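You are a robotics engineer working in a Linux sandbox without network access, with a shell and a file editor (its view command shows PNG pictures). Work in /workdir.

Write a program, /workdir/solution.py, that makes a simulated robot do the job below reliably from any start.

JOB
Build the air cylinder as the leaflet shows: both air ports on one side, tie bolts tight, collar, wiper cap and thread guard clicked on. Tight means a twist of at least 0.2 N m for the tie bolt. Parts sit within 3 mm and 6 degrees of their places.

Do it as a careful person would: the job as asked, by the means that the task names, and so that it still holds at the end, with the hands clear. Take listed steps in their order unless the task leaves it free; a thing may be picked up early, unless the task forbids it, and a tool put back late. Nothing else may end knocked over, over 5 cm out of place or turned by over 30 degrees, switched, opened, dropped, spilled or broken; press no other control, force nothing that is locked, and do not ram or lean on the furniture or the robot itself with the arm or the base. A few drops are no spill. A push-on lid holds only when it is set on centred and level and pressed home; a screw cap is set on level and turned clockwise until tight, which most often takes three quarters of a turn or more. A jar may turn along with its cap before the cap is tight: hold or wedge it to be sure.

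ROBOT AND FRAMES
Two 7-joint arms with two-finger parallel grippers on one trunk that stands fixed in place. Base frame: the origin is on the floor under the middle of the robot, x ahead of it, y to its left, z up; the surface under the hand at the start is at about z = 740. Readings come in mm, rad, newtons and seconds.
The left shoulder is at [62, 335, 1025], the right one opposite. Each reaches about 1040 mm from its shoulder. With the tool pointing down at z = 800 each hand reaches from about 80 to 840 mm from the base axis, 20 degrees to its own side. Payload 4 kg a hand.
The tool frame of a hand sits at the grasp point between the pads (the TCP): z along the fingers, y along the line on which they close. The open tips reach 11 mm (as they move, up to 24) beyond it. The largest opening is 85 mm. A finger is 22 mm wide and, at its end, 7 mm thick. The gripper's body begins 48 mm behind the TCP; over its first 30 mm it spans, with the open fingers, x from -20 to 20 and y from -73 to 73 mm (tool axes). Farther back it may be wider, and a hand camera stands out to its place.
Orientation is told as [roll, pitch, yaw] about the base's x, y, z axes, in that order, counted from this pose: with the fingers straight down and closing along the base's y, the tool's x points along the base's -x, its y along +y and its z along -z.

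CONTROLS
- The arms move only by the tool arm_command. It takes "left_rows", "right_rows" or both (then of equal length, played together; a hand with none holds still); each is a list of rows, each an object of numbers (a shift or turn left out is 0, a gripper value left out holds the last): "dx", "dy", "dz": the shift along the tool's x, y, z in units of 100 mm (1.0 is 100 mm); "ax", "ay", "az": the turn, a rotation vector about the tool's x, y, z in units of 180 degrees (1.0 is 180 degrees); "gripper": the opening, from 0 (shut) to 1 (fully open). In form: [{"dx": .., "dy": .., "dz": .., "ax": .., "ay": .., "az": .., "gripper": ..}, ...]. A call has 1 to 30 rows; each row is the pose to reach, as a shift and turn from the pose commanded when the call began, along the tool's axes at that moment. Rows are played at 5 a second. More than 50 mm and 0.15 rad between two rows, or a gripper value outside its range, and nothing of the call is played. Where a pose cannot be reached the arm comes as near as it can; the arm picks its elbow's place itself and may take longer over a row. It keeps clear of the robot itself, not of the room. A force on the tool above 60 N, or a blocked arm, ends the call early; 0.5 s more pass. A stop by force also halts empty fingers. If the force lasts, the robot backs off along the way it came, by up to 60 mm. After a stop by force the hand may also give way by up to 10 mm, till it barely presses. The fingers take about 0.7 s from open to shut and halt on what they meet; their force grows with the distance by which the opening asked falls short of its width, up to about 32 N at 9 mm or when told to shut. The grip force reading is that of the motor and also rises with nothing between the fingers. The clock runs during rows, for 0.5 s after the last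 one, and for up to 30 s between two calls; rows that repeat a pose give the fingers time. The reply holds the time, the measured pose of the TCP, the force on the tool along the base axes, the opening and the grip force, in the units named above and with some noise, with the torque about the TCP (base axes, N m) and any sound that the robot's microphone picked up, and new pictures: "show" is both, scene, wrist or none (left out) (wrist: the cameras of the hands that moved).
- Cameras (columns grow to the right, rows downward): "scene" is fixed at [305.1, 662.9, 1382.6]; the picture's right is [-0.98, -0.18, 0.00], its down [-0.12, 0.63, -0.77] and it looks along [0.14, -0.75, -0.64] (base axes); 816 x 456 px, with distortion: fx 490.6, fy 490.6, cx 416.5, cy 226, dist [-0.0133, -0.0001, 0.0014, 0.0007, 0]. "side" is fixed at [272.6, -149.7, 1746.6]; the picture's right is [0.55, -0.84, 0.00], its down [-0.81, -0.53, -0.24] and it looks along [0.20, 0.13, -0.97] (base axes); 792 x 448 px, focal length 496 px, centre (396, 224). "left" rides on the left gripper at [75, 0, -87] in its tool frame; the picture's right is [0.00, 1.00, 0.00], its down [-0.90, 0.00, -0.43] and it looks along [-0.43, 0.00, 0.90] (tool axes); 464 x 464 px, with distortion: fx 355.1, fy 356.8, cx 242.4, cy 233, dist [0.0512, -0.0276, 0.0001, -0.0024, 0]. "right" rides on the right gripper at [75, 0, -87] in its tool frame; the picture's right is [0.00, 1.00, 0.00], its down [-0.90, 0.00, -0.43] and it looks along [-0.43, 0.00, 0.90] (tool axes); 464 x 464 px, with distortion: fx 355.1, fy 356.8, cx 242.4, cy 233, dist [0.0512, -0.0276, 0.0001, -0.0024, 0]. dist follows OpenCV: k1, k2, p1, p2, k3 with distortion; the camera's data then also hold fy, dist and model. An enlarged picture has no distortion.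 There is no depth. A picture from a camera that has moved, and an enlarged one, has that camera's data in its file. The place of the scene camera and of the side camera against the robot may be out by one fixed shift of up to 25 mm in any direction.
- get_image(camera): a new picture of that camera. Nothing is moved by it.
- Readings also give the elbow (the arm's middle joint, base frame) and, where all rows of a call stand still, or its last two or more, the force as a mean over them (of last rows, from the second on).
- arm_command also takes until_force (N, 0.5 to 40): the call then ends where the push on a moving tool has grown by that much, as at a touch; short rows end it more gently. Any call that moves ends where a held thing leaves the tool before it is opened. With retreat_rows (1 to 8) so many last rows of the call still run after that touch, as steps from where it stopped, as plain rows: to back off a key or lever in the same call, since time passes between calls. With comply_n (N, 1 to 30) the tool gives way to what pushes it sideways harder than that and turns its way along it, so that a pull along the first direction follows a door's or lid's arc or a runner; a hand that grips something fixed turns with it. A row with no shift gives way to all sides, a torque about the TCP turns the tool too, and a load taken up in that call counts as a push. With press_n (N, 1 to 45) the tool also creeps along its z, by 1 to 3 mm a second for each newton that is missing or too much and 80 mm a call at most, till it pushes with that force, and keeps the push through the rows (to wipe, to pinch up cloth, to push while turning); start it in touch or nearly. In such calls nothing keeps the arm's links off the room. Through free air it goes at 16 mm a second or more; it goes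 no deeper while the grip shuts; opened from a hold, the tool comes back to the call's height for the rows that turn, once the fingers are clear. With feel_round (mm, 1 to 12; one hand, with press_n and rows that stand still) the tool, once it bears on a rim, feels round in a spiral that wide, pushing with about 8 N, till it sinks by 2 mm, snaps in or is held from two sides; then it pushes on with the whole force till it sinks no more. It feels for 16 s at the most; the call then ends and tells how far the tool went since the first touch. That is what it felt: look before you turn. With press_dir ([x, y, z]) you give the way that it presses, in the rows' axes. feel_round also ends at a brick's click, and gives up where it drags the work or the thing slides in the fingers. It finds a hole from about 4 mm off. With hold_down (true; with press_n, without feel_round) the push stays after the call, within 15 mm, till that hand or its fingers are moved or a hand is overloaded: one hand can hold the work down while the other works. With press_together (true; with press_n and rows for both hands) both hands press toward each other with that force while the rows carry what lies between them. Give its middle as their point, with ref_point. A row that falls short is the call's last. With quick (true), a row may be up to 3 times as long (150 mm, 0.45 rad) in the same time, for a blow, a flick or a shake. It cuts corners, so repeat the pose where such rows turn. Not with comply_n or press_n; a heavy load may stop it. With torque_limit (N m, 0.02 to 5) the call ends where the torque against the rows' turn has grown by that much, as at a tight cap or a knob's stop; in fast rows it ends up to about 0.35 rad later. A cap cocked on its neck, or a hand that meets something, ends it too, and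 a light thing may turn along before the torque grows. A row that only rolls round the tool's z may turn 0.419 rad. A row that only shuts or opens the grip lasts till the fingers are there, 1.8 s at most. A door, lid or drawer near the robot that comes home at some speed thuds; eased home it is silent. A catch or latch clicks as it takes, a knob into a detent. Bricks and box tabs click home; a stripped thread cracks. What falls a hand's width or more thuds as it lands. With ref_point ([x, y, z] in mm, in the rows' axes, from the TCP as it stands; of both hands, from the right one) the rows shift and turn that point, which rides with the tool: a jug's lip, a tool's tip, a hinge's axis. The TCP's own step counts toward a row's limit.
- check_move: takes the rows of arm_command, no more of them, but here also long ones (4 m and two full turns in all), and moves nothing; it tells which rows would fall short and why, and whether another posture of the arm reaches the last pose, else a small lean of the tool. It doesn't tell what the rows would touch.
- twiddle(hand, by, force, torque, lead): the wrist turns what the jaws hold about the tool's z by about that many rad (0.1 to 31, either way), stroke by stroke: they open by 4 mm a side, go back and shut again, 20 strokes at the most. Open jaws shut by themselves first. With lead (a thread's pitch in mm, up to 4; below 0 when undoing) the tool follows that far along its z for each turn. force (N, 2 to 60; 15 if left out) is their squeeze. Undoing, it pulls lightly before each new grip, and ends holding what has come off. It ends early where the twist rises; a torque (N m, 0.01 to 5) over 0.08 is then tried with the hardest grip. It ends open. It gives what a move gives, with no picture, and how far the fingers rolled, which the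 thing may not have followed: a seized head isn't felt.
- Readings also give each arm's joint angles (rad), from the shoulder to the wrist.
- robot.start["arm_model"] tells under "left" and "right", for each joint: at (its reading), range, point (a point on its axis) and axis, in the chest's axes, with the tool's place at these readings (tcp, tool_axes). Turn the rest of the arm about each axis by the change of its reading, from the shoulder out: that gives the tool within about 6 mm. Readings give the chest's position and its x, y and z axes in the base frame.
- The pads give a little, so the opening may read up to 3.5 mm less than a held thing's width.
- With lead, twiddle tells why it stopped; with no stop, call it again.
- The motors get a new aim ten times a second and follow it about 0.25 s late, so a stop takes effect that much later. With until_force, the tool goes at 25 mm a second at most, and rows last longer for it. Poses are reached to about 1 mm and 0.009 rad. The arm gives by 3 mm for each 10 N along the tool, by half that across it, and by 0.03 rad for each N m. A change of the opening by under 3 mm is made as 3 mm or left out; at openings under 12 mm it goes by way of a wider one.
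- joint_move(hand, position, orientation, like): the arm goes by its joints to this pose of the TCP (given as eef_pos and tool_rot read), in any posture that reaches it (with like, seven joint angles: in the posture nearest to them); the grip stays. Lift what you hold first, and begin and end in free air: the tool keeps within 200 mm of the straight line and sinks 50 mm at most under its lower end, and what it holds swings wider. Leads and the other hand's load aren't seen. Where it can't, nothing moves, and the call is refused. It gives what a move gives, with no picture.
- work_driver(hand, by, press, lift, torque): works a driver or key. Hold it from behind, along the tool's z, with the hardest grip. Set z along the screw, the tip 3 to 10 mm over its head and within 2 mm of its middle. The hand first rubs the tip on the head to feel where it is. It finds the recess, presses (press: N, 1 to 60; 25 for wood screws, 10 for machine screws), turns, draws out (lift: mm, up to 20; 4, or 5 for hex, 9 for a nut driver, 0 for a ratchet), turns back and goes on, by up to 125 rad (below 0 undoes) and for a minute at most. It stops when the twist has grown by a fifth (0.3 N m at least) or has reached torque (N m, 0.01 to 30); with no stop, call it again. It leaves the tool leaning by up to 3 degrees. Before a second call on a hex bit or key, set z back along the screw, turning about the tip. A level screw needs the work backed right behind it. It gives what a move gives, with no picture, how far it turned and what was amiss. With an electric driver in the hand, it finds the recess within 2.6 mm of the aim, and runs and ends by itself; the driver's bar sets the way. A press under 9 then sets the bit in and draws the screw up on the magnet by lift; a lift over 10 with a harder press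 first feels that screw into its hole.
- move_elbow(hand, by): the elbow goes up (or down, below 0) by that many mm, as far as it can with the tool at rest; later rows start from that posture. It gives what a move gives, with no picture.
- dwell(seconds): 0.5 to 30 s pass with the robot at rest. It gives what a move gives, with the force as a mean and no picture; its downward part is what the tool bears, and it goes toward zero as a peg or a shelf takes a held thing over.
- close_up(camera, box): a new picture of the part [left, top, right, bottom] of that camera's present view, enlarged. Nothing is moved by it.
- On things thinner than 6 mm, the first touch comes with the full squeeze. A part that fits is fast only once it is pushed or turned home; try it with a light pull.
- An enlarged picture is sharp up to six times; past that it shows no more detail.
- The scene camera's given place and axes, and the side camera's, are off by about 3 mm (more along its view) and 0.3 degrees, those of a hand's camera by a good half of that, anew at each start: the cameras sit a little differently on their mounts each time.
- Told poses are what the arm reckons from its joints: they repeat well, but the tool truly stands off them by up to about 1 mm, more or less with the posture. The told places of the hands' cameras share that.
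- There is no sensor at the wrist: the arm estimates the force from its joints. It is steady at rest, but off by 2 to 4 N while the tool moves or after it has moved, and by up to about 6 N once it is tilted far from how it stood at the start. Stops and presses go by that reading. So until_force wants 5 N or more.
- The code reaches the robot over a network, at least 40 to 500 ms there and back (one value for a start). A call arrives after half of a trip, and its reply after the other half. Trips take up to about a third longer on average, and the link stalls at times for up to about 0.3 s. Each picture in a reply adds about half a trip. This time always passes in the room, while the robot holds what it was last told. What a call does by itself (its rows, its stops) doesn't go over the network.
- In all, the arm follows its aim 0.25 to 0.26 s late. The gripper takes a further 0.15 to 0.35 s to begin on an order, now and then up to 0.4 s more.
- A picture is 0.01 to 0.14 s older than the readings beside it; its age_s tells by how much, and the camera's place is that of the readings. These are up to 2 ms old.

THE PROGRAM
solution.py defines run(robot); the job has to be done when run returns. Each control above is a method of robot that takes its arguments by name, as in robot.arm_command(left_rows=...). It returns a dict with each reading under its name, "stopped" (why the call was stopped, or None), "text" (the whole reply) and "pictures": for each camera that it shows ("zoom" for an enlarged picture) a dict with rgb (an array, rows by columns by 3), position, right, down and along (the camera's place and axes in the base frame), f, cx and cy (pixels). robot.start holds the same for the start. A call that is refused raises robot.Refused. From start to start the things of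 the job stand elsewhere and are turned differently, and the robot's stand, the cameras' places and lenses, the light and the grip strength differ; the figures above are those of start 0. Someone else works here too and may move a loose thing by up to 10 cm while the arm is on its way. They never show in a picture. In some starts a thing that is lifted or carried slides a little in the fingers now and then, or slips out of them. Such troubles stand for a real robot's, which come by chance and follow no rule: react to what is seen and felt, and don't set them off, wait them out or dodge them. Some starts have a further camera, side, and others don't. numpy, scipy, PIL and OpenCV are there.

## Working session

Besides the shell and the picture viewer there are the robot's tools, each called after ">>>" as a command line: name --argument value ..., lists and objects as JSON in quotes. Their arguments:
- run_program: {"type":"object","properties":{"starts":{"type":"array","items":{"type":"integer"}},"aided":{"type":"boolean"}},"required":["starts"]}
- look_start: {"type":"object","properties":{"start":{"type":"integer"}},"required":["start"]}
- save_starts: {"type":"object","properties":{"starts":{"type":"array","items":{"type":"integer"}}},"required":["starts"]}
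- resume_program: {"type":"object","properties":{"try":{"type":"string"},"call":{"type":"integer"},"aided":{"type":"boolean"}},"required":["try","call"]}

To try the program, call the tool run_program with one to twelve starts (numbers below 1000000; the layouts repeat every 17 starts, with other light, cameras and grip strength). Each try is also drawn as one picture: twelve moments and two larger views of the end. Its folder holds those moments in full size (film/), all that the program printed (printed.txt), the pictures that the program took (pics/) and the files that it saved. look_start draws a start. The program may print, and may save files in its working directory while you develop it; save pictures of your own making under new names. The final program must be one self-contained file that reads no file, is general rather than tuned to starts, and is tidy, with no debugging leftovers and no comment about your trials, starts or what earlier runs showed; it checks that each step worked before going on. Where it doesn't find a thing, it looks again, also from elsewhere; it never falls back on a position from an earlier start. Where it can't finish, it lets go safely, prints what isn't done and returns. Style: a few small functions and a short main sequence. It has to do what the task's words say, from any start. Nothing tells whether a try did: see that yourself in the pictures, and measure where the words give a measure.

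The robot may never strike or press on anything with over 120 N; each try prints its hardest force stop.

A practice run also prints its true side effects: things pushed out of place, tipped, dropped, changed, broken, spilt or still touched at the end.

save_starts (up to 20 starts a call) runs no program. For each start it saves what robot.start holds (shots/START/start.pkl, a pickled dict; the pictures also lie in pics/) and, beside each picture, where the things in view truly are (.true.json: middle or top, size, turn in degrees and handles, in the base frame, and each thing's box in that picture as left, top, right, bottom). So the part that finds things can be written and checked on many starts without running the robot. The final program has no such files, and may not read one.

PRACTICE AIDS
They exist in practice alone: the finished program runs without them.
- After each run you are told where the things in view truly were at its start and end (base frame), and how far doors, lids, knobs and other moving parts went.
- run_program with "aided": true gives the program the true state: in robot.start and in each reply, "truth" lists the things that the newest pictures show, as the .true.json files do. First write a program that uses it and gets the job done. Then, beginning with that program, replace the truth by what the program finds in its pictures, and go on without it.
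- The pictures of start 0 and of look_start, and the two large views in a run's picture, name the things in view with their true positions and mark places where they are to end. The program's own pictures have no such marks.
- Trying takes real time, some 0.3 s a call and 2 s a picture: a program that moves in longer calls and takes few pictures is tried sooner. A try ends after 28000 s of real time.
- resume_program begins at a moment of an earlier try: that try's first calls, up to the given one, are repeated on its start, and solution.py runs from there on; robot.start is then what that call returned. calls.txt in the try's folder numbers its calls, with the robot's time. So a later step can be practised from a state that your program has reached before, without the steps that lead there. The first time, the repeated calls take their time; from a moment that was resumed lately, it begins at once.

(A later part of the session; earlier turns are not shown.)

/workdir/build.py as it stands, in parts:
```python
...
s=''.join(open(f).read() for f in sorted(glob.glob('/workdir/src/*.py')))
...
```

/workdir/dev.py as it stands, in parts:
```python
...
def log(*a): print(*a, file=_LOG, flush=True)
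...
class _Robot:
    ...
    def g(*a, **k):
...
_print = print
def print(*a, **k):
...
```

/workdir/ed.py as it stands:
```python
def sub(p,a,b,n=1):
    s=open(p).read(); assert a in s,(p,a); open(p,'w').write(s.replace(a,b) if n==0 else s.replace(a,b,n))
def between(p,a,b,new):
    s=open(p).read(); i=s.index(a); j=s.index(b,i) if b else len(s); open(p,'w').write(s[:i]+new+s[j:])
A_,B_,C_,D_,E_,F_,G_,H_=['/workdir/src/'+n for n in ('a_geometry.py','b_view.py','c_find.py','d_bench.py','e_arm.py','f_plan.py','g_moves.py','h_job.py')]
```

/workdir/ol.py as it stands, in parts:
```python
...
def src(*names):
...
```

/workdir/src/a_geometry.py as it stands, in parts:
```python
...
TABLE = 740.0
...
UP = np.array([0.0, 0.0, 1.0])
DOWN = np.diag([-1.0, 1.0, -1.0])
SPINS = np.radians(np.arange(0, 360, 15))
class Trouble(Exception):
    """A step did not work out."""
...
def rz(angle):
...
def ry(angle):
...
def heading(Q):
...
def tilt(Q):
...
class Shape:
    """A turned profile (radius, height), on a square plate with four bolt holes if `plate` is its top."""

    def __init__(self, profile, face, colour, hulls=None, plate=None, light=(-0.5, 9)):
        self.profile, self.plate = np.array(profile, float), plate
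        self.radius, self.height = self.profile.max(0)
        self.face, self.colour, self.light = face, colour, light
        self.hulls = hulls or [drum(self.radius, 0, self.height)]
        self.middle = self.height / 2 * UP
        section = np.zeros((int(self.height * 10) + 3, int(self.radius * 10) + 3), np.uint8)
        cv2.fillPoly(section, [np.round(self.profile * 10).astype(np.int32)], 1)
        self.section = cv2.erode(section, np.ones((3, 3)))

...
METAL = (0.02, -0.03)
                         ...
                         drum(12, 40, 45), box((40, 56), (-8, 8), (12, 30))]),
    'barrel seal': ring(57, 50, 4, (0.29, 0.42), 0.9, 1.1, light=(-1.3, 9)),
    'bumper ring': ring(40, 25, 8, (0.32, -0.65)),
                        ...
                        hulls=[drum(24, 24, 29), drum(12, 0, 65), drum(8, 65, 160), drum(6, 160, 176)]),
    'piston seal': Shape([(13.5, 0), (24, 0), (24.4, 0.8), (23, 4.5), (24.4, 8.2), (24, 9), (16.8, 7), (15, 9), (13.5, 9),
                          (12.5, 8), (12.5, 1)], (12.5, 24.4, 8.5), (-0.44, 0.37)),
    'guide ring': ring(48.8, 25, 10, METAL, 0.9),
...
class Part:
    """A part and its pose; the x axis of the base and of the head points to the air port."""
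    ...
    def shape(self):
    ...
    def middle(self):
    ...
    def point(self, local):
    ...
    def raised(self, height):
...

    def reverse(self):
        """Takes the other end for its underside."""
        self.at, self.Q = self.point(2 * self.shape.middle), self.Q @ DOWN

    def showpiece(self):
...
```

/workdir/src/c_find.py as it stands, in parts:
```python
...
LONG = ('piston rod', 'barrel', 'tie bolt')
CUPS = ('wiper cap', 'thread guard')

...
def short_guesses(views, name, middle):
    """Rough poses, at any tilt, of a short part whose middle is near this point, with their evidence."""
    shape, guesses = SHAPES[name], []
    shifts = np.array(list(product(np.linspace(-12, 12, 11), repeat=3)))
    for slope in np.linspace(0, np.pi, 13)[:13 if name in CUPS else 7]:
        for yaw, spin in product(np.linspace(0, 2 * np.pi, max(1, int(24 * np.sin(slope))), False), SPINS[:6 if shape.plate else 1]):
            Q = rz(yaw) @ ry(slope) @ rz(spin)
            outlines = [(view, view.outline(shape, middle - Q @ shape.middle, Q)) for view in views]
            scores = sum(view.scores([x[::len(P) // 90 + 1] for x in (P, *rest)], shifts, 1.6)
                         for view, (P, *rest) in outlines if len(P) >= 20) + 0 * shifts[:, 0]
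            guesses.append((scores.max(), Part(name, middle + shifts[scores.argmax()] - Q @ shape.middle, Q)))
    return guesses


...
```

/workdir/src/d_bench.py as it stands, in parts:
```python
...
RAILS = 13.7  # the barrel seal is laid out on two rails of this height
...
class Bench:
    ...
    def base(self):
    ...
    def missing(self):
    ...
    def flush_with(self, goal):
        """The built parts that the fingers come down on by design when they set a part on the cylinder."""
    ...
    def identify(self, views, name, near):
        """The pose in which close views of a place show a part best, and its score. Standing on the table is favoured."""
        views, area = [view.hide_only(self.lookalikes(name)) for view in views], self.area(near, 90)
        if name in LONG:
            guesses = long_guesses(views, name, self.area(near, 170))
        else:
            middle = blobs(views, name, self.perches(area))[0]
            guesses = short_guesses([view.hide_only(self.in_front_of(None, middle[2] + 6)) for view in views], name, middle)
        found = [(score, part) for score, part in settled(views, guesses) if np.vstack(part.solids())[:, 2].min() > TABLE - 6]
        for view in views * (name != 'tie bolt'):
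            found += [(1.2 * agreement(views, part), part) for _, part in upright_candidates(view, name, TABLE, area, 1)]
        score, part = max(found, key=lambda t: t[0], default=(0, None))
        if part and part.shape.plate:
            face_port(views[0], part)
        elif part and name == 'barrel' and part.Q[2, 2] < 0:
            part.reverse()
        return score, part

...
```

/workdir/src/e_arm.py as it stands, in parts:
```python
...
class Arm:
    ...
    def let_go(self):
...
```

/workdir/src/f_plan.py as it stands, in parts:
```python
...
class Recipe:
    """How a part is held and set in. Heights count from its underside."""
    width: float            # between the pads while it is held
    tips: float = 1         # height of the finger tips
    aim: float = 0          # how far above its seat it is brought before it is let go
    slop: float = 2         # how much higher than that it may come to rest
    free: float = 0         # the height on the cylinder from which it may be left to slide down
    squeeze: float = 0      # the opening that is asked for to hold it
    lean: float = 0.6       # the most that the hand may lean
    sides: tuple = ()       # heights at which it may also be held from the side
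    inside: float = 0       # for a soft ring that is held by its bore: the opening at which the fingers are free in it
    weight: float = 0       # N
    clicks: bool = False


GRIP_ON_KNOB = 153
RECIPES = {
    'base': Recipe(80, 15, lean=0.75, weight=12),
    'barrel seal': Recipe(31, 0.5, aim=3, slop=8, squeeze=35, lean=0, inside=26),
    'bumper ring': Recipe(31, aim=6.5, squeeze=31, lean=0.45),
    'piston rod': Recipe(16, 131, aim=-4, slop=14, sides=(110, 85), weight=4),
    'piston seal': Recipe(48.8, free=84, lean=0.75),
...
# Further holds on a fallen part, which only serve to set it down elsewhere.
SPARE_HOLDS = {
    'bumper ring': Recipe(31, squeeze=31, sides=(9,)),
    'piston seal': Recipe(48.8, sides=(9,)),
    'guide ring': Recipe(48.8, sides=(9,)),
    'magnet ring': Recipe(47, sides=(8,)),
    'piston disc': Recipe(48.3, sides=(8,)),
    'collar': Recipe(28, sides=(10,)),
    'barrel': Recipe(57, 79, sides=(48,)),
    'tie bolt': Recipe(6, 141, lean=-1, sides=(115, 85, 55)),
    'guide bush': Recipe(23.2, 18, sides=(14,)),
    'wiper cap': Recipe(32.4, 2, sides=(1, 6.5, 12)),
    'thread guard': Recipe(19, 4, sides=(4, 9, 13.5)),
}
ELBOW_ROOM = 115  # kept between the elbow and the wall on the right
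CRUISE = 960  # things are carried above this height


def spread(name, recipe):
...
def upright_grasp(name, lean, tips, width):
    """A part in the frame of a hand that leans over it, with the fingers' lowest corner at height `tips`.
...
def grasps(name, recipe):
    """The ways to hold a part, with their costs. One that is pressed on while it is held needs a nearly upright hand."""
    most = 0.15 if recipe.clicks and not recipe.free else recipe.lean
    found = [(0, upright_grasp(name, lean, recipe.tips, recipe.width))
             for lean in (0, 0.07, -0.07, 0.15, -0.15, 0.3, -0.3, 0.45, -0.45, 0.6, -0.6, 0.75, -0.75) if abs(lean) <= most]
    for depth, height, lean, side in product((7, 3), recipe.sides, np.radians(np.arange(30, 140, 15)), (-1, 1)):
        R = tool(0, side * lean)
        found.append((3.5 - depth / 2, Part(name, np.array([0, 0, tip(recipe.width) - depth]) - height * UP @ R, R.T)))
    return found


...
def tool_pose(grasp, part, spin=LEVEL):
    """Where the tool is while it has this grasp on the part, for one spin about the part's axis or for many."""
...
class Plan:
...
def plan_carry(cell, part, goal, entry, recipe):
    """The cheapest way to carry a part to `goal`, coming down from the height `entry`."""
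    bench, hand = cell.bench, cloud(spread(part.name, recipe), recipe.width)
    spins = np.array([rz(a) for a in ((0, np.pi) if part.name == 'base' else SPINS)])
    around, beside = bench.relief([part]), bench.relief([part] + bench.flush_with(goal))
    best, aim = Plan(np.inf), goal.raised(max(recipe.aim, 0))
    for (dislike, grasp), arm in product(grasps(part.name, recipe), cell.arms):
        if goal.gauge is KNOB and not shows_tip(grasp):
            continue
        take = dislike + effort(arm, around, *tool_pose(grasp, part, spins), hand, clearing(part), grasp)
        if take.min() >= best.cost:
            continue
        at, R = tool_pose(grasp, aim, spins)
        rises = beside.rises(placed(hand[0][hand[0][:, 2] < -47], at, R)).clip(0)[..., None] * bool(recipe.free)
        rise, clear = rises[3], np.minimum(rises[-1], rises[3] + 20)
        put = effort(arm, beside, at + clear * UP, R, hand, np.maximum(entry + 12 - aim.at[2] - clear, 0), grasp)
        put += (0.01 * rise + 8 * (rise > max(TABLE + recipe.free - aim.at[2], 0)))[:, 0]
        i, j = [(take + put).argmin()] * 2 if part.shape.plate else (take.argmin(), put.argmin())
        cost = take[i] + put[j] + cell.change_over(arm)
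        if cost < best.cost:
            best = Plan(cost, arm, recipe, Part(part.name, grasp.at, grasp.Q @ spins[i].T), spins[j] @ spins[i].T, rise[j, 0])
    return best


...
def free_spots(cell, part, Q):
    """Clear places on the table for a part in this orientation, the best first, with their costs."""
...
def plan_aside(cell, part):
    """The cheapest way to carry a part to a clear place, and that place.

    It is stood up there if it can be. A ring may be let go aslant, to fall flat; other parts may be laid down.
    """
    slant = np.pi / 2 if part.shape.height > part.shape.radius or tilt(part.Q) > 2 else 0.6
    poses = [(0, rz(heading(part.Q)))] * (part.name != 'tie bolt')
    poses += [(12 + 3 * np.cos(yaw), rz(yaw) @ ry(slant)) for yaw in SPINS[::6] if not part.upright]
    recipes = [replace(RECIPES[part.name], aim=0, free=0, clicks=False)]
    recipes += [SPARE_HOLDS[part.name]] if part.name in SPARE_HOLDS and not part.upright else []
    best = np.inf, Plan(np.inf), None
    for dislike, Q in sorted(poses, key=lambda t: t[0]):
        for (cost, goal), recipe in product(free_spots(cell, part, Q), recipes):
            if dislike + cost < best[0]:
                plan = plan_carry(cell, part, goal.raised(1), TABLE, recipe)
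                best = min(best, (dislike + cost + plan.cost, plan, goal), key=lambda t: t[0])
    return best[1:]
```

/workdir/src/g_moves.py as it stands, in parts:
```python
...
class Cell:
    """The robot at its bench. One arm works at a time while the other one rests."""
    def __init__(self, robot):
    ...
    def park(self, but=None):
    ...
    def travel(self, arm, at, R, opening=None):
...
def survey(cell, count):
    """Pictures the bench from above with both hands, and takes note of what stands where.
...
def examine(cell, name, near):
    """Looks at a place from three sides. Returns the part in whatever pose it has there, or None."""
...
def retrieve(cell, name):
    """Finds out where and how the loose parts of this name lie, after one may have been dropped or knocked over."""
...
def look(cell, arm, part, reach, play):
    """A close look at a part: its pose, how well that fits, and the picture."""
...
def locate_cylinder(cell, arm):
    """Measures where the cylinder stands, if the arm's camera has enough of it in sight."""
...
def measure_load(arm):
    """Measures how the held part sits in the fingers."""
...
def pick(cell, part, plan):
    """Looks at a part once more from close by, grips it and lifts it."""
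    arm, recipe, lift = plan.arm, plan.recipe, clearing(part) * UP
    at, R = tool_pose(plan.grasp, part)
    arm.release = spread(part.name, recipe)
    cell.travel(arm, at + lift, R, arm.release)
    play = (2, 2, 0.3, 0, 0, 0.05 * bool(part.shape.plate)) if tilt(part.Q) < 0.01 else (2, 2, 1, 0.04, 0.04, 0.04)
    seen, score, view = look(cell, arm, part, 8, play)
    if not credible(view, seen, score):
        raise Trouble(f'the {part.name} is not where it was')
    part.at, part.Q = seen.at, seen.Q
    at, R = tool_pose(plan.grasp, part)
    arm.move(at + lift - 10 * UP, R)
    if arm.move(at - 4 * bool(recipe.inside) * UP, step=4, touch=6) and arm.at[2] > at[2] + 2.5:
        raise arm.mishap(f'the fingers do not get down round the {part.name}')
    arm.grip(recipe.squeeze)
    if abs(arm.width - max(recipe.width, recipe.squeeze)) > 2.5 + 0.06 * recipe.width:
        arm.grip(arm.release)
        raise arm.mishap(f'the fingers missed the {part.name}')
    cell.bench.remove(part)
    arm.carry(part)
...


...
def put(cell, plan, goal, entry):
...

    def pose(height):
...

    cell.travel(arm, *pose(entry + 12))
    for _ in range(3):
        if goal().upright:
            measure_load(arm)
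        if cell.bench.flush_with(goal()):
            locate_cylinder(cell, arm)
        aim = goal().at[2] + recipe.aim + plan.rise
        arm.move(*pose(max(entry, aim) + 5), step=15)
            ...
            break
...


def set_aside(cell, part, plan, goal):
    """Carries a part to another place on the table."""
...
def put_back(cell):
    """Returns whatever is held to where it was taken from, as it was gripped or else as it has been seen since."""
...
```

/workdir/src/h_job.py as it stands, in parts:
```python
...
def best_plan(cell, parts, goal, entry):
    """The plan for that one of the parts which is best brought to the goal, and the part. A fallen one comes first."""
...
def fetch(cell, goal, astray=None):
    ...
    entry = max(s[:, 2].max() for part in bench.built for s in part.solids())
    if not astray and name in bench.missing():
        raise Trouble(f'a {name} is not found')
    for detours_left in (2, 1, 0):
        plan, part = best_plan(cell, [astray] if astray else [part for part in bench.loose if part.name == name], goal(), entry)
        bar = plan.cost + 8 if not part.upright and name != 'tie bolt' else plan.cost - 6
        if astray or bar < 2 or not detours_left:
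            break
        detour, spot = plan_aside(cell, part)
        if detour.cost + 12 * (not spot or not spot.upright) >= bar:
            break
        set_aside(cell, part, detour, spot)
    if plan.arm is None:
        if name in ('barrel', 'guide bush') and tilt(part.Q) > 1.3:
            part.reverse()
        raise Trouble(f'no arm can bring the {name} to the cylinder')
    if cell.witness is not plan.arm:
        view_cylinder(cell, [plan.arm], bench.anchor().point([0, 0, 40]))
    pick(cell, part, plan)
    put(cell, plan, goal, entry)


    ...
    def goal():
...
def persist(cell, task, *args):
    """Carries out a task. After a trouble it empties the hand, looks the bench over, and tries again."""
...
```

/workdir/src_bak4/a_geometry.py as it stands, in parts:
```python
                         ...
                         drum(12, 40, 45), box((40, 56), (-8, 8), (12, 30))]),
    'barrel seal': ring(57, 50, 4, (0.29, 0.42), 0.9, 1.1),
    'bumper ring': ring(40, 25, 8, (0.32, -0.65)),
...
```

View /workdir/m1.png

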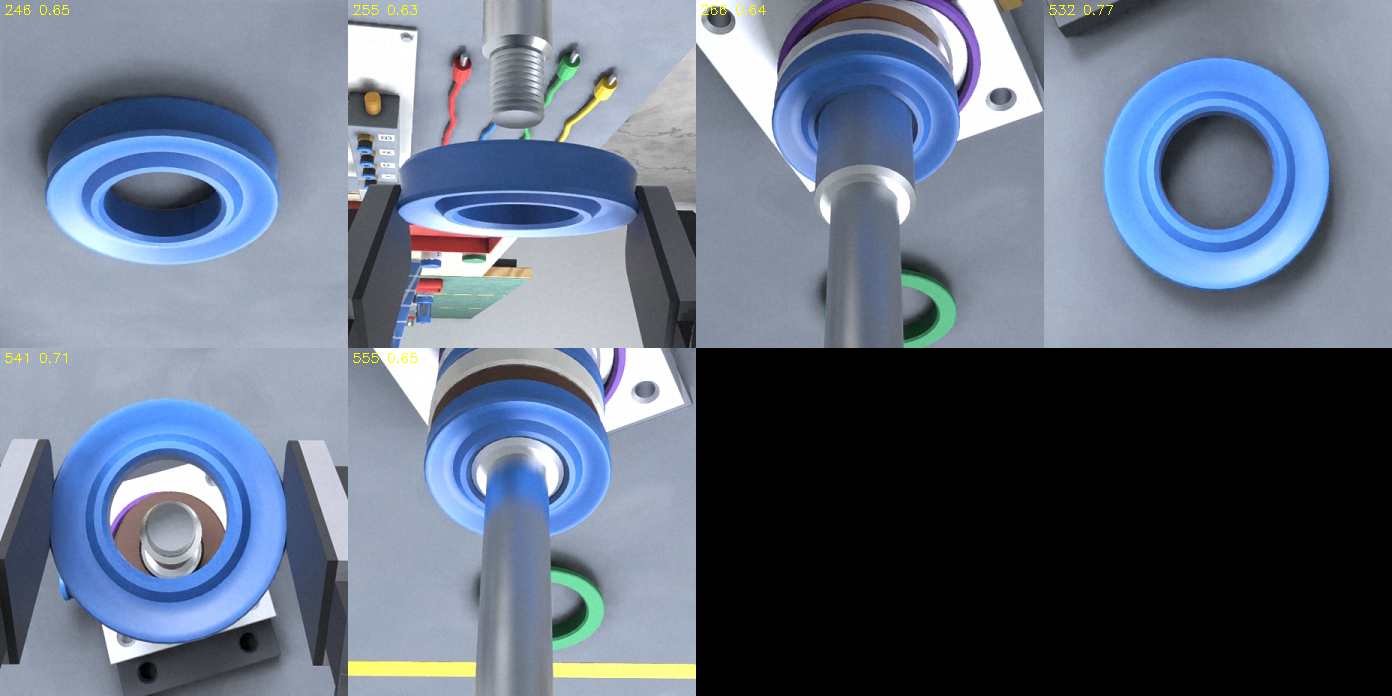

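```bash
cd /workdir && python3 - <<'E'
from ed import *
sub(A_,"def __init__(self, profile, face, colour, hulls=None, plate=None, light=(-0.5, 9)):","def __init__(self, profile, face, colour, hulls=None, plate=None, light=None):")
sub(A_,"self.face, self.colour, self.light = face, colour, light","self.face, self.colour, self.light = face, colour, light or (-0.5 if colour is METAL else -1.2, 9)")
sub(A_,", 0.9, 1.1, light=(-1.3, 9))",", 0.9, 1.1)")
sub(C_,"CUPS = ('wiper cap', 'thread guard')","ONE_WAY = ('stepped seal', 'wiper cap', 'thread guard')  # the short parts that have a right way up")
sub(C_,"name in CUPS","name in ONE_WAY")
sub(F_,"    clicks: bool = False\n","    clicks: bool = False\n    flips: bool = False     # whether it may be held like this while it is upside down, too\n")
between(F_,"SPARE_HOLDS = {","ELBOW_ROOM","""SPARE_HOLDS = {
    'barrel seal': Recipe(46, 0.5, squeeze=46, sides=(2,)),
    'bumper ring': Recipe(31, squeeze=31, sides=(4, 9)),
    'piston seal': Recipe(48.8, sides=(4, 9)),
    'guide ring': Recipe(48.8, sides=(4, 9)),
    'magnet ring': Recipe(47, sides=(4, 8)),
    'piston disc': Recipe(48.3, sides=(4, 8)),
    'collar': Recipe(28, sides=(5, 10)),
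    'barrel': Recipe(57, 79, sides=(48,)),
    'stepped seal': Recipe(46, 0.5, squeeze=46, lean=0.75, sides=(7,), flips=True),
    'head': Recipe(34, 27, lean=1),
    'tie bolt': Recipe(6, 141, lean=-1, sides=(115, 85, 55)),
    'guide bush': Recipe(23.2, 18, sides=(14,)),
    'wiper cap': Recipe(32.4, 1, lean=0.75, sides=(6.5, 12), flips=True),
    'thread guard': Recipe(19, 4, lean=0.75, sides=(4, 9, 13.5), flips=True),
}
""")
sub(F_,"""    found = [(0, upright_grasp(name, lean, recipe.tips, recipe.width))
             for lean in (0, 0.07, -0.07, 0.15, -0.15, 0.3, -0.3, 0.45, -0.45, 0.6, -0.6, 0.75, -0.75) if abs(lean) <= most]
""","""    leans = [0] + [side * lean for lean in (0.07, 0.15, 0.3, 0.45, 0.6, 0.75, 1) for side in (1, -1)]
    found = [(0, upright_grasp(name, lean, recipe.tips, recipe.width)) for lean in leans if abs(lean) <= most]
    found += [(0, Part(name, *grasp.reversed())) for _, grasp in found if recipe.flips]
""")
sub(A_,'''    def reverse(self):
        """Takes the other end for its underside."""
        self.at, self.Q = self.point(2 * self.shape.middle), self.Q @ DOWN
''','''    def reversed(self):
        """Its pose if the other end is taken for its underside."""
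        return self.point(2 * self.shape.middle), self.Q @ DOWN
''')
sub(D_,"            part.reverse()\n","            part.at, part.Q = part.reversed()\n")
sub(D_,"elif part and name == 'barrel' and part.Q[2, 2] < 0:","elif part and name not in ONE_WAY + ('piston rod', 'tie bolt') and part.Q[2, 2] < 0:")
sub(F_,"""    best, aim = Plan(np.inf), goal.raised(max(recipe.aim, 0))
""","""    best, aim = Plan(np.inf), goal.raised(max(recipe.aim, 0))
    if recipe.inside and (not part.upright or part.at[2] > TABLE + RAILS + 3):
        return best
""")
between(F_,"    slant = np.pi / 2 if","    best = np.inf, Plan","""    shape = part.shape
    slants = [slant for slant in (0.6, 1.05) if slant < np.arctan2(shape.radius, shape.height / 2) - 0.1]
    slants += [np.pi / 2] * bool(shape.height > shape.radius or tilt(part.Q) > 2)
    poses = [(0, rz(heading(part.Q)))] * (part.name != 'tie bolt')
    poses += [(6 + 4 * slant ** 2 + 3 * np.cos(yaw), rz(yaw) @ ry(slant)) for slant, yaw in product(slants, SPINS[::6]) if not part.upright]
    recipes = [replace(RECIPES[part.name], aim=0, free=0, clicks=False)]
    recipes += [SPARE_HOLDS[part.name]] if part.name in SPARE_HOLDS and (recipes[0].inside or not part.upright) else []
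""")
sub(F_,"It is stood up there if it can be. A ring may be let go aslant, to fall flat; other parts may be laid down.","It is stood up there if it can be; or else let go aslant, so that it falls onto its underside; or else laid down.")
sub(G_,"""    play = (2, 2, 0.3, 0, 0, 0.05 * bool(part.shape.plate)) if tilt(part.Q) < 0.01 else (2, 2, 1, 0.04, 0.04, 0.04)
    seen, score, view = look(cell, arm, part, 8, play)
""","""    seen, score, view = look(cell, arm, part, 8 if part.upright else 4, (2, 2, 0.2, 0, 0, 0.05 * bool(part.shape.plate)))
""")
sub(G_,"""    cell.travel(arm, *pose(entry + 12))
    for _ in range(3):
        if goal().upright:
            measure_load(arm)
        if cell.bench.flush_with(goal()):
            locate_cylinder(cell, arm)
""","""    on_cylinder = cell.bench.flush_with(goal())
    cell.travel(arm, *pose(entry + 12))
    for _ in range(3):
        if on_cylinder or goal().upright and name in LONG:
            measure_load(arm)
        if on_cylinder:
            locate_cylinder(cell, arm)
""")
between(H_,"    if not astray and name in bench.missing():","    if cell.witness is not","""    if not astray and name in bench.missing():
        raise Trouble(f'a {name} is not found')
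    seen = astray and astray.shape.colour is not METAL and examine(cell, name, astray.middle)
    if seen and np.linalg.norm(seen.middle - astray.middle) < 12:
        astray = seen
    for detours_left in (2, 1, 0):
        plan, part = best_plan(cell, [astray] if astray else [part for part in bench.loose if part.name == name], goal(), entry)
        bar = plan.cost + 8 if not part.upright and name != 'tie bolt' else plan.cost - 6
        if astray and plan.arm or bar < 2 or not detours_left:
            break
        detour, spot = plan_aside(cell, part)
        if detour.cost + 12 * (not spot or not spot.upright) >= bar:
            break
        set_aside(cell, part, detour, spot)
        astray = None
    if plan.arm is None:
        if name not in ONE_WAY + ('piston rod', 'tie bolt', 'head') and tilt(part.Q) > 1.3:
            part.at, part.Q = part.reversed()
        raise Trouble(f'no arm can bring the {name} to the cylinder')
""")
E
grep -n "flush_with" src/*.py | cut -c1-150
```

```text
src/d_bench.py:96:    def flush_with(self, goal):
src/f_plan.py:156:    around, beside = bench.relief([part]), bench.relief([part] + bench.flush_with(goal))
src/g_moves.py:248:    on_cylinder = cell.bench.flush_with(goal())
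src/h_job.py:65:    relief, options = cell.bench.relief(cell.bench.flush_with(part)), []
src/h_job.py:149:    relief = cell.bench.relief([bolt] + cell.bench.flush_with(bolt))
```

```bash
cd /workdir && python3 - <<'E'
from ed import *
sub(A_,"        self.middle = self.height / 2 * UP\n","        self.middle = self.height / 2 * UP\n        self.reversible = {(r, round(self.height - z, 1)) for r, z in profile} == {(r, round(z, 1)) for r, z in profile}\n")
sub(A_,"""    'piston seal': Shape([(13.5, 0), (24, 0), (24.4, 0.8), (23, 4.5), (24.4, 8.2), (24, 9), (16.8, 7), (15, 9), (13.5, 9),
                          (12.5, 8), (12.5, 1)],""","""    'piston seal': Shape([(13.5, 0), (15, 0), (16.8, 2), (24, 0), (24.4, 0.8), (23, 4.5), (24.4, 8.2), (24, 9), (16.8, 7),
                          (15, 9), (13.5, 9), (12.5, 8), (12.5, 1)],""")
sub(C_,"ONE_WAY = ('stepped seal', 'wiper cap', 'thread guard')  # the short parts that have a right way up\n","")
sub(C_,"[:13 if name in ONE_WAY else 7]","[:7 if shape.reversible or shape.plate else 13]")
sub(D_,"name not in ONE_WAY + ('piston rod', 'tie bolt') and","part.shape.reversible and")
sub(H_,"name not in ONE_WAY + ('piston rod', 'tie bolt', 'head') and","part.shape.reversible and")
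sub(F_,"    poses = [(0, rz(heading(part.Q)))] * (part.name != 'tie bolt')\n","    yaws = SPINS[::6] if shape.plate and not part.upright else [0]\n    poses = [(0, rz(heading(part.Q) + yaw)) for yaw in yaws if part.name != 'tie bolt']\n")
E
python3 -c "
import ol; g=ol.src(); print([n for n,s in g['SHAPES'].items() if s.reversible])"
cat > x5.py <<'E'

# experiment: tip parts over, then stand them up again
def _truth(cell, name):
    r = cell.robot.get_image(camera='side' if 'side' in cell.robot.start['pictures'] else 'scene')
    key = {'barrel': 'cylinder barrel', 'head': 'cylinder head'}.get(name, name)
    return [(np.round(t['centre']).tolist(), round(t.get('tilt', 0))) for t in r.get('truth') or [] if t['name'] == key]
def run(robot):
    _S['t0'] = _time.time(); r = _Robot(robot); cell = Cell(r); b = cell.bench
    rng = np.random.default_rng(int(abs(robot.start['left_eef_pos'] @ np.array([1e3, 1e2, 10]))))
    try:
        persist(cell, get_ready)
        for name in NAMES:
            _S['step'] += 1; log(f"==== step {_S['step']} {name}")
            try:
                part = next(p for p in b.loose if p.name == name)
                recipe = SPARE_HOLDS[name] if RECIPES[name].inside or name in ('wiper cap', 'thread guard') else RECIPES[name]
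                best = (Plan(np.inf), None)
                slant = {'barrel seal': 0.8, 'head': 1.5}.get(name, 2.0)
                for yaw in SPINS[::3]:
                    for cost, goal in free_spots(cell, part, rz(yaw) @ ry(-slant))[:1]:
                        if name == 'barrel seal': goal = Part(name, b.base.at + rz(yaw) @ [50, 0, 60], rz(yaw) @ ry(0.8))
                        plan = plan_carry(cell, part, goal.raised(25), TABLE, replace(recipe, aim=0, free=0, clicks=False, sides=(), lean=1))
                        best = min(best, (plan, goal), key=lambda t: t[0].cost)
                plan, goal = best
                if not plan.arm: _print(name, 'no plan to tip'); continue
                pick(cell, part, plan); arm = plan.arm; w = arm.width
                cell.travel(arm, *tool_pose(arm.load, goal.raised(25 if name != 'head' else 3), plan.spin)); arm.let_go()
                survey(cell, 0); t0 = _truth(cell, name); retrieve(cell, name); out = []
                for _ in range(3):
                    part = next((p for p in b.loose if p.name == name), None)
                    if part is None: out.append('lost'); break
                    out.append(f'{part.middle.round()} {np.degrees(tilt(part.Q)):.0f}')
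                    if part.upright and part.at[2] < 743: break
                    plan, spot = plan_aside(cell, part)
                    if not plan.arm: out.append('no plan'); break
                    set_aside(cell, part, plan, spot); out.append(f'(c{plan.cost:.0f} to {np.degrees(tilt(spot.Q)):.0f})')
                cell.park(); _print(name, 'w', w, t0, *out, _truth(cell, name))
            except cell.faults as f:
                print(f'{name}: {f}'); put_back(cell)
        cell.park()
    except Exception:
        log(_tb.format_exc()); _print(_tb.format_exc()[-500:])
    _pickle.dump({k: _S.get(k) for k in ('fits', 'states', 'errs', 'replies', 'exams')}, open('dev.pkl', 'wb'))
NAMES = ['stepped seal', 'barrel seal', 'wiper cap', 'thread guard', 'head']
E
python3 build.py skip extra=x5.py
```

```text
['barrel seal', 'bumper ring', 'piston seal', 'guide ring', 'magnet ring', 'piston disc', 'collar', 'barrel', 'guide bush']
1958 lines
```

>>> run_program --starts '[85,87,88,89]' --aided true

```text
start 85: the program ran to its end; ended at 803 s after 320 calls; force stops 0; side effects: none; picture: runs/041_start85/film.png
truly, at the start (base frame, mm): cylinder base middle [439.0, 129.0, 762.0], turned -89.0 degrees; barrel seal middle [565.0, -40.0, 755.0], turned -90.0 degrees; bumper ring middle [342.0, 76.0, 744.0], turned -72.0 degrees; piston rod middle [309.0, -172.0, 828.0], turned -171.0 degrees; piston seal middle [372.0, -254.0, 744.0], turned -135.0 degrees; guide ring middle [477.0, -141.0, 745.0], turned -15.0 degrees; magnet ring middle [317.0, 264.0, 744.0], turned 68.0 degrees; piston seal middle [393.0, -172.0, 744.0], turned 82.0 degrees; piston disc middle [365.0, -70.0, 744.0], turned -164.0 degrees; cylinder barrel middle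 [508.0, 306.0, 788.0], turned 102.0 degrees; stepped seal middle [560.0, 149.0, 745.0], turned 162.0 degrees; cylinder head middle [414.0, -363.0, 759.0], turned 96.0 degrees; guide bush middle [652.0, -258.0, 753.0], turned 63.0 degrees; tie bolt middle [566.0, -111.0, 826.0], turned -90.0 degrees; tie bolt middle [566.0, -167.0, 826.0], turned -90.0 degrees; tie bolt middle [566.0, -223.0, 826.0], turned -90.0 degrees
truly, at the end (base frame, mm): cylinder base middle [439.0, 129.0, 762.0], turned -89.0 degrees; barrel seal middle [567.0, -41.0, 755.0], turned -91.0 degrees; bumper ring middle [342.0, 76.0, 744.0], turned -72.0 degrees; piston rod middle [309.0, -172.0, 828.0], turned -171.0 degrees; piston seal middle [372.0, -254.0, 744.0], turned -135.0 degrees; guide ring middle [477.0, -141.0, 745.0], turned -15.0 degrees; magnet ring middle [317.0, 264.0, 744.0], turned 68.0 degrees; piston seal middle [393.0, -172.0, 744.0], turned 82.0 degrees; piston disc middle [365.0, -70.0, 744.0], turned -164.0 degrees; cylinder barrel middle [508.0, 306.0, 788.0], turned 102.0 degrees; stepped seal middle [560.0, 151.0, 745.0], turned 161.0 degrees; cylinder head middle [324.0, 149.0, 759.0], turned 0.0 degrees; guide bush middle [652.0, -258.0, 753.0], turned 63.0 degrees; tie bolt middle [566.0, -111.0, 826.0], turned -90.0 degrees; tie bolt middle [566.0, -167.0, 826.0], turned -90.0 degrees; tie bolt middle [566.0, -223.0, 826.0], turned -90.0 degrees
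stepped seal w 46.4 [([560.0, 151.0, 745.0], 0)] [560. 151. 744.] 0 [([560.0, 151.0, 745.0], 0)]
barrel seal w 46.0 [([566.0, -41.0, 755.0], 0)] [567. -41. 755.] 1 (c1 to 0) [418.   3. 742.] 0 [([567.0, -41.0, 755.0], 0)]
wiper cap no plan to tip
thread guard w 18.7 [] [551.  35. 749.] 0 []
head w 33.5 [([410.0, 45.0, 769.0], 20)] [410.  38. 764.] 16 (c2 to 0) [324. 160. 759.] 0 [([324.0, 149.0, 759.0], 0)]

start 87: the program ran to its end; ended at 1015 s after 341 calls; force stops 0; side effects: none; picture: runs/041_start87/film.png
truly, at the start (base frame, mm): cylinder base middle [531.0, 83.0, 762.0], turned -109.0 degrees; barrel seal middle [665.0, -40.0, 755.0], turned -90.0 degrees; bumper ring middle [424.0, 78.0, 744.0], turned -5.0 degrees; piston rod middle [862.0, -194.0, 828.0], turned -151.0 degrees; piston seal middle [414.0, 154.0, 744.0], turned 84.0 degrees; guide ring middle [428.0, -404.0, 745.0], turned -128.0 degrees; magnet ring middle [645.0, 109.0, 744.0], turned 115.0 degrees; piston seal middle [507.0, -51.0, 744.0], turned -41.0 degrees; piston disc middle [500.0, -147.0, 744.0], turned -54.0 degrees; cylinder barrel middle [631.0, 280.0, 788.0], turned 140.0 degrees; stepped seal middle [459.0, 284.0, 745.0], turned -76.0 degrees; cylinder head middle [509.0, -296.0, 759.0], turned -4.0 degrees; guide bush middle [726.0, -103.0, 753.0], turned 1.0 degrees; tie bolt middle [666.0, -111.0, 826.0], turned -90.0 degrees; tie bolt middle [666.0, -167.0, 826.0], turned -90.0 degrees; tie bolt middle [666.0, -223.0, 826.0], turned -90.0 degrees
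truly, at the end (base frame, mm): cylinder base middle [531.0, 83.0, 762.0], turned -109.0 degrees; barrel seal middle [669.0, -40.0, 755.0], turned -88.0 degrees; bumper ring middle [424.0, 78.0, 744.0], turned -5.0 degrees; piston rod middle [862.0, -194.0, 828.0], turned -151.0 degrees; piston seal middle [414.0, 154.0, 744.0], turned 84.0 degrees; guide ring middle [428.0, -404.0, 745.0], turned -128.0 degrees; magnet ring middle [645.0, 109.0, 744.0], turned 115.0 degrees; piston seal middle [507.0, -51.0, 744.0], turned -41.0 degrees; piston disc middle [500.0, -147.0, 744.0], turned -54.0 degrees; cylinder barrel middle [631.0, 280.0, 788.0], turned 140.0 degrees; stepped seal middle [458.0, 284.0, 745.0], turned -77.0 degrees; cylinder head middle [418.0, 3.0, 759.0], turned 180.0 degrees; guide bush middle [726.0, -103.0, 753.0], turned 1.0 degrees; tie bolt middle [666.0, -111.0, 826.0], turned -90.0 degrees; tie bolt middle [666.0, -167.0, 826.0], turned -90.0 degrees; tie bolt middle [666.0, -223.0, 826.0], turned -90.0 degrees
stepped seal w 46.0 [([458.0, 284.0, 745.0], 0)] [458. 285. 744.] 0 [([458.0, 284.0, 745.0], 0)]
barrel seal w 46.0 [([665.0, -40.0, 755.0], 0)] [665. -40. 754.] 2 (c2 to 0) [418. -11. 742.] 0 [([669.0, -40.0, 755.0], 0)]
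wiper cap w 31.2 [] [ 450. -129.  746.] 179 (c5 to 90) [421.  -7. 755.] 90 (c5 to 0) [418. -71. 746.] 0 []
thread guard no plan to tip
head w 34.1 [([418.0, 3.0, 759.0], 0)] [417.  -5. 759.] 0 [([418.0, 3.0, 759.0], 0)]

start 88: the program ran to its end; ended at 979 s after 355 calls; force stops 0; side effects: none; picture: runs/041_start88/film.png
truly, at the start (base frame, mm): cylinder base middle [509.0, 16.0, 762.0], turned -95.0 degrees; barrel seal middle [665.0, -140.0, 755.0], turned -90.0 degrees; bumper ring middle [592.0, 229.0, 744.0], turned 113.0 degrees; piston rod middle [497.0, -223.0, 828.0], turned -165.0 degrees; piston seal middle [465.0, -128.0, 744.0], turned -31.0 degrees; guide ring middle [515.0, -511.0, 745.0], turned -19.0 degrees; magnet ring middle [478.0, 186.0, 744.0], turned -40.0 degrees; piston seal middle [451.0, -416.0, 744.0], turned 68.0 degrees; piston disc middle [715.0, -45.0, 744.0], turned 91.0 degrees; cylinder barrel middle [403.0, 89.0, 788.0], turned 1.0 degrees; stepped seal middle [621.0, 69.0, 745.0], turned -179.0 degrees; cylinder head middle [801.0, -452.0, 759.0], turned -57.0 degrees; guide bush middle [604.0, -171.0, 753.0], turned -90.0 degrees; tie bolt middle [666.0, -211.0, 826.0], turned -90.0 degrees; tie bolt middle [666.0, -267.0, 826.0], turned -90.0 degrees; tie bolt middle [666.0, -323.0, 826.0], turned -90.0 degrees
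truly, at the end (base frame, mm): cylinder base middle [509.0, 16.0, 762.0], turned -95.0 degrees; barrel seal middle [669.0, -141.0, 755.0], turned -89.0 degrees; bumper ring middle [592.0, 229.0, 744.0], turned 113.0 degrees; piston rod middle [497.0, -223.0, 828.0], turned -165.0 degrees; piston seal middle [465.0, -128.0, 744.0], turned -31.0 degrees; guide ring middle [515.0, -511.0, 745.0], turned -19.0 degrees; magnet ring middle [478.0, 186.0, 744.0], turned -40.0 degrees; piston seal middle [451.0, -416.0, 744.0], turned 68.0 degrees; piston disc middle [715.0, -45.0, 744.0], turned 91.0 degrees; cylinder barrel middle [403.0, 89.0, 788.0], turned 1.0 degrees; stepped seal middle [620.0, 68.0, 745.0], turned -178.0 degrees; cylinder head middle [564.0, -101.0, 759.0], turned 88.0 degrees; guide bush middle [604.0, -171.0, 753.0], turned -90.0 degrees; tie bolt middle [666.0, -211.0, 826.0], turned -90.0 degrees; tie bolt middle [666.0, -267.0, 826.0], turned -90.0 degrees; tie bolt middle [666.0, -323.0, 826.0], turned -90.0 degrees
stepped seal w 46.4 [([620.0, 68.0, 745.0], 0)] [620.  68. 744.] 0 [([620.0, 68.0, 745.0], 0)]
barrel seal w 46.4 [([665.0, -141.0, 755.0], 0)] [ 665. -141.  754.] 2 (c1 to 0) [410. -64. 742.] 0 [([669.0, -141.0, 755.0], 0)]
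wiper cap w 31.6 [] [421. -15. 746.] 180 (c6 to 90) [ 401. -178.  755.] 87 (c5 to 0) [410. -64. 746.] 0 []
thread guard no plan to tip
head w 33.5 [([559.0, -61.0, 773.0], 26)] [559. -68. 768.] 23 (c1 to 0) [ 554. -100.  759.] 0 [([564.0, -101.0, 759.0], 0)]

start 89: the program ran to its end; ended at 930 s after 351 calls; force stops 0; side effects: none; picture: runs/041_start89/film.png
truly, at the start (base frame, mm): cylinder base middle [511.0, 95.0, 762.0], turned -87.0 degrees; barrel seal middle [565.0, -40.0, 755.0], turned -90.0 degrees; bumper ring middle [408.0, 100.0, 744.0], turned 74.0 degrees; piston rod middle [652.0, -382.0, 828.0], turned -77.0 degrees; piston seal middle [443.0, -246.0, 744.0], turned -174.0 degrees; guide ring middle [708.0, -248.0, 745.0], turned -53.0 degrees; magnet ring middle [384.0, 309.0, 744.0], turned -19.0 degrees; piston seal middle [360.0, -102.0, 744.0], turned 129.0 degrees; piston disc middle [619.0, -42.0, 744.0], turned -139.0 degrees; cylinder barrel middle [455.0, -39.0, 788.0], turned 113.0 degrees; stepped seal middle [489.0, 235.0, 745.0], turned -136.0 degrees; cylinder head middle [337.0, -360.0, 759.0], turned -37.0 degrees; guide bush middle [388.0, -179.0, 753.0], turned -98.0 degrees; tie bolt middle [566.0, -111.0, 826.0], turned -90.0 degrees; tie bolt middle [566.0, -167.0, 826.0], turned -90.0 degrees; tie bolt middle [566.0, -223.0, 826.0], turned -90.0 degrees
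truly, at the end (base frame, mm): cylinder base middle [511.0, 95.0, 762.0], turned -87.0 degrees; barrel seal middle [570.0, -41.0, 755.0], turned -89.0 degrees; bumper ring middle [413.0, 100.0, 744.0], turned 74.0 degrees; piston rod middle [652.0, -382.0, 828.0], turned -77.0 degrees; piston seal middle [443.0, -246.0, 744.0], turned -174.0 degrees; guide ring middle [708.0, -248.0, 745.0], turned -53.0 degrees; magnet ring middle [384.0, 309.0, 744.0], turned -19.0 degrees; piston seal middle [360.0, -102.0, 744.0], turned 129.0 degrees; piston disc middle [619.0, -42.0, 744.0], turned -139.0 degrees; cylinder barrel middle [455.0, -39.0, 788.0], turned 113.0 degrees; stepped seal middle [489.0, 235.0, 745.0], turned -137.0 degrees; cylinder head middle [380.0, 99.0, 760.0], turned 86.0 degrees; guide bush middle [388.0, -179.0, 753.0], turned -98.0 degrees; tie bolt middle [566.0, -111.0, 826.0], turned -90.0 degrees; tie bolt middle [566.0, -167.0, 826.0], turned -90.0 degrees; tie bolt middle [566.0, -223.0, 826.0], turned -90.0 degrees
stepped seal w 46.4 [([489.0, 235.0, 745.0], 0)] [489. 235. 744.] 0 [([489.0, 235.0, 745.0], 0)]
barrel seal w 46.4 [([566.0, -40.0, 755.0], 0)] [566. -40. 754.] 2 (c4 to 0) [353. 200. 742.] 0 [([570.0, -41.0, 755.0], 0)]
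wiper cap w 31.7 [] [ 485. -143.  746.] 0 []
thread guard w 18.2 [] [371.  10. 749.] 0 []
head w 33.6 [([380.0, 99.0, 760.0], 3)] [372.  99. 759.] 3 [([380.0, 99.0, 760.0], 3)]
```

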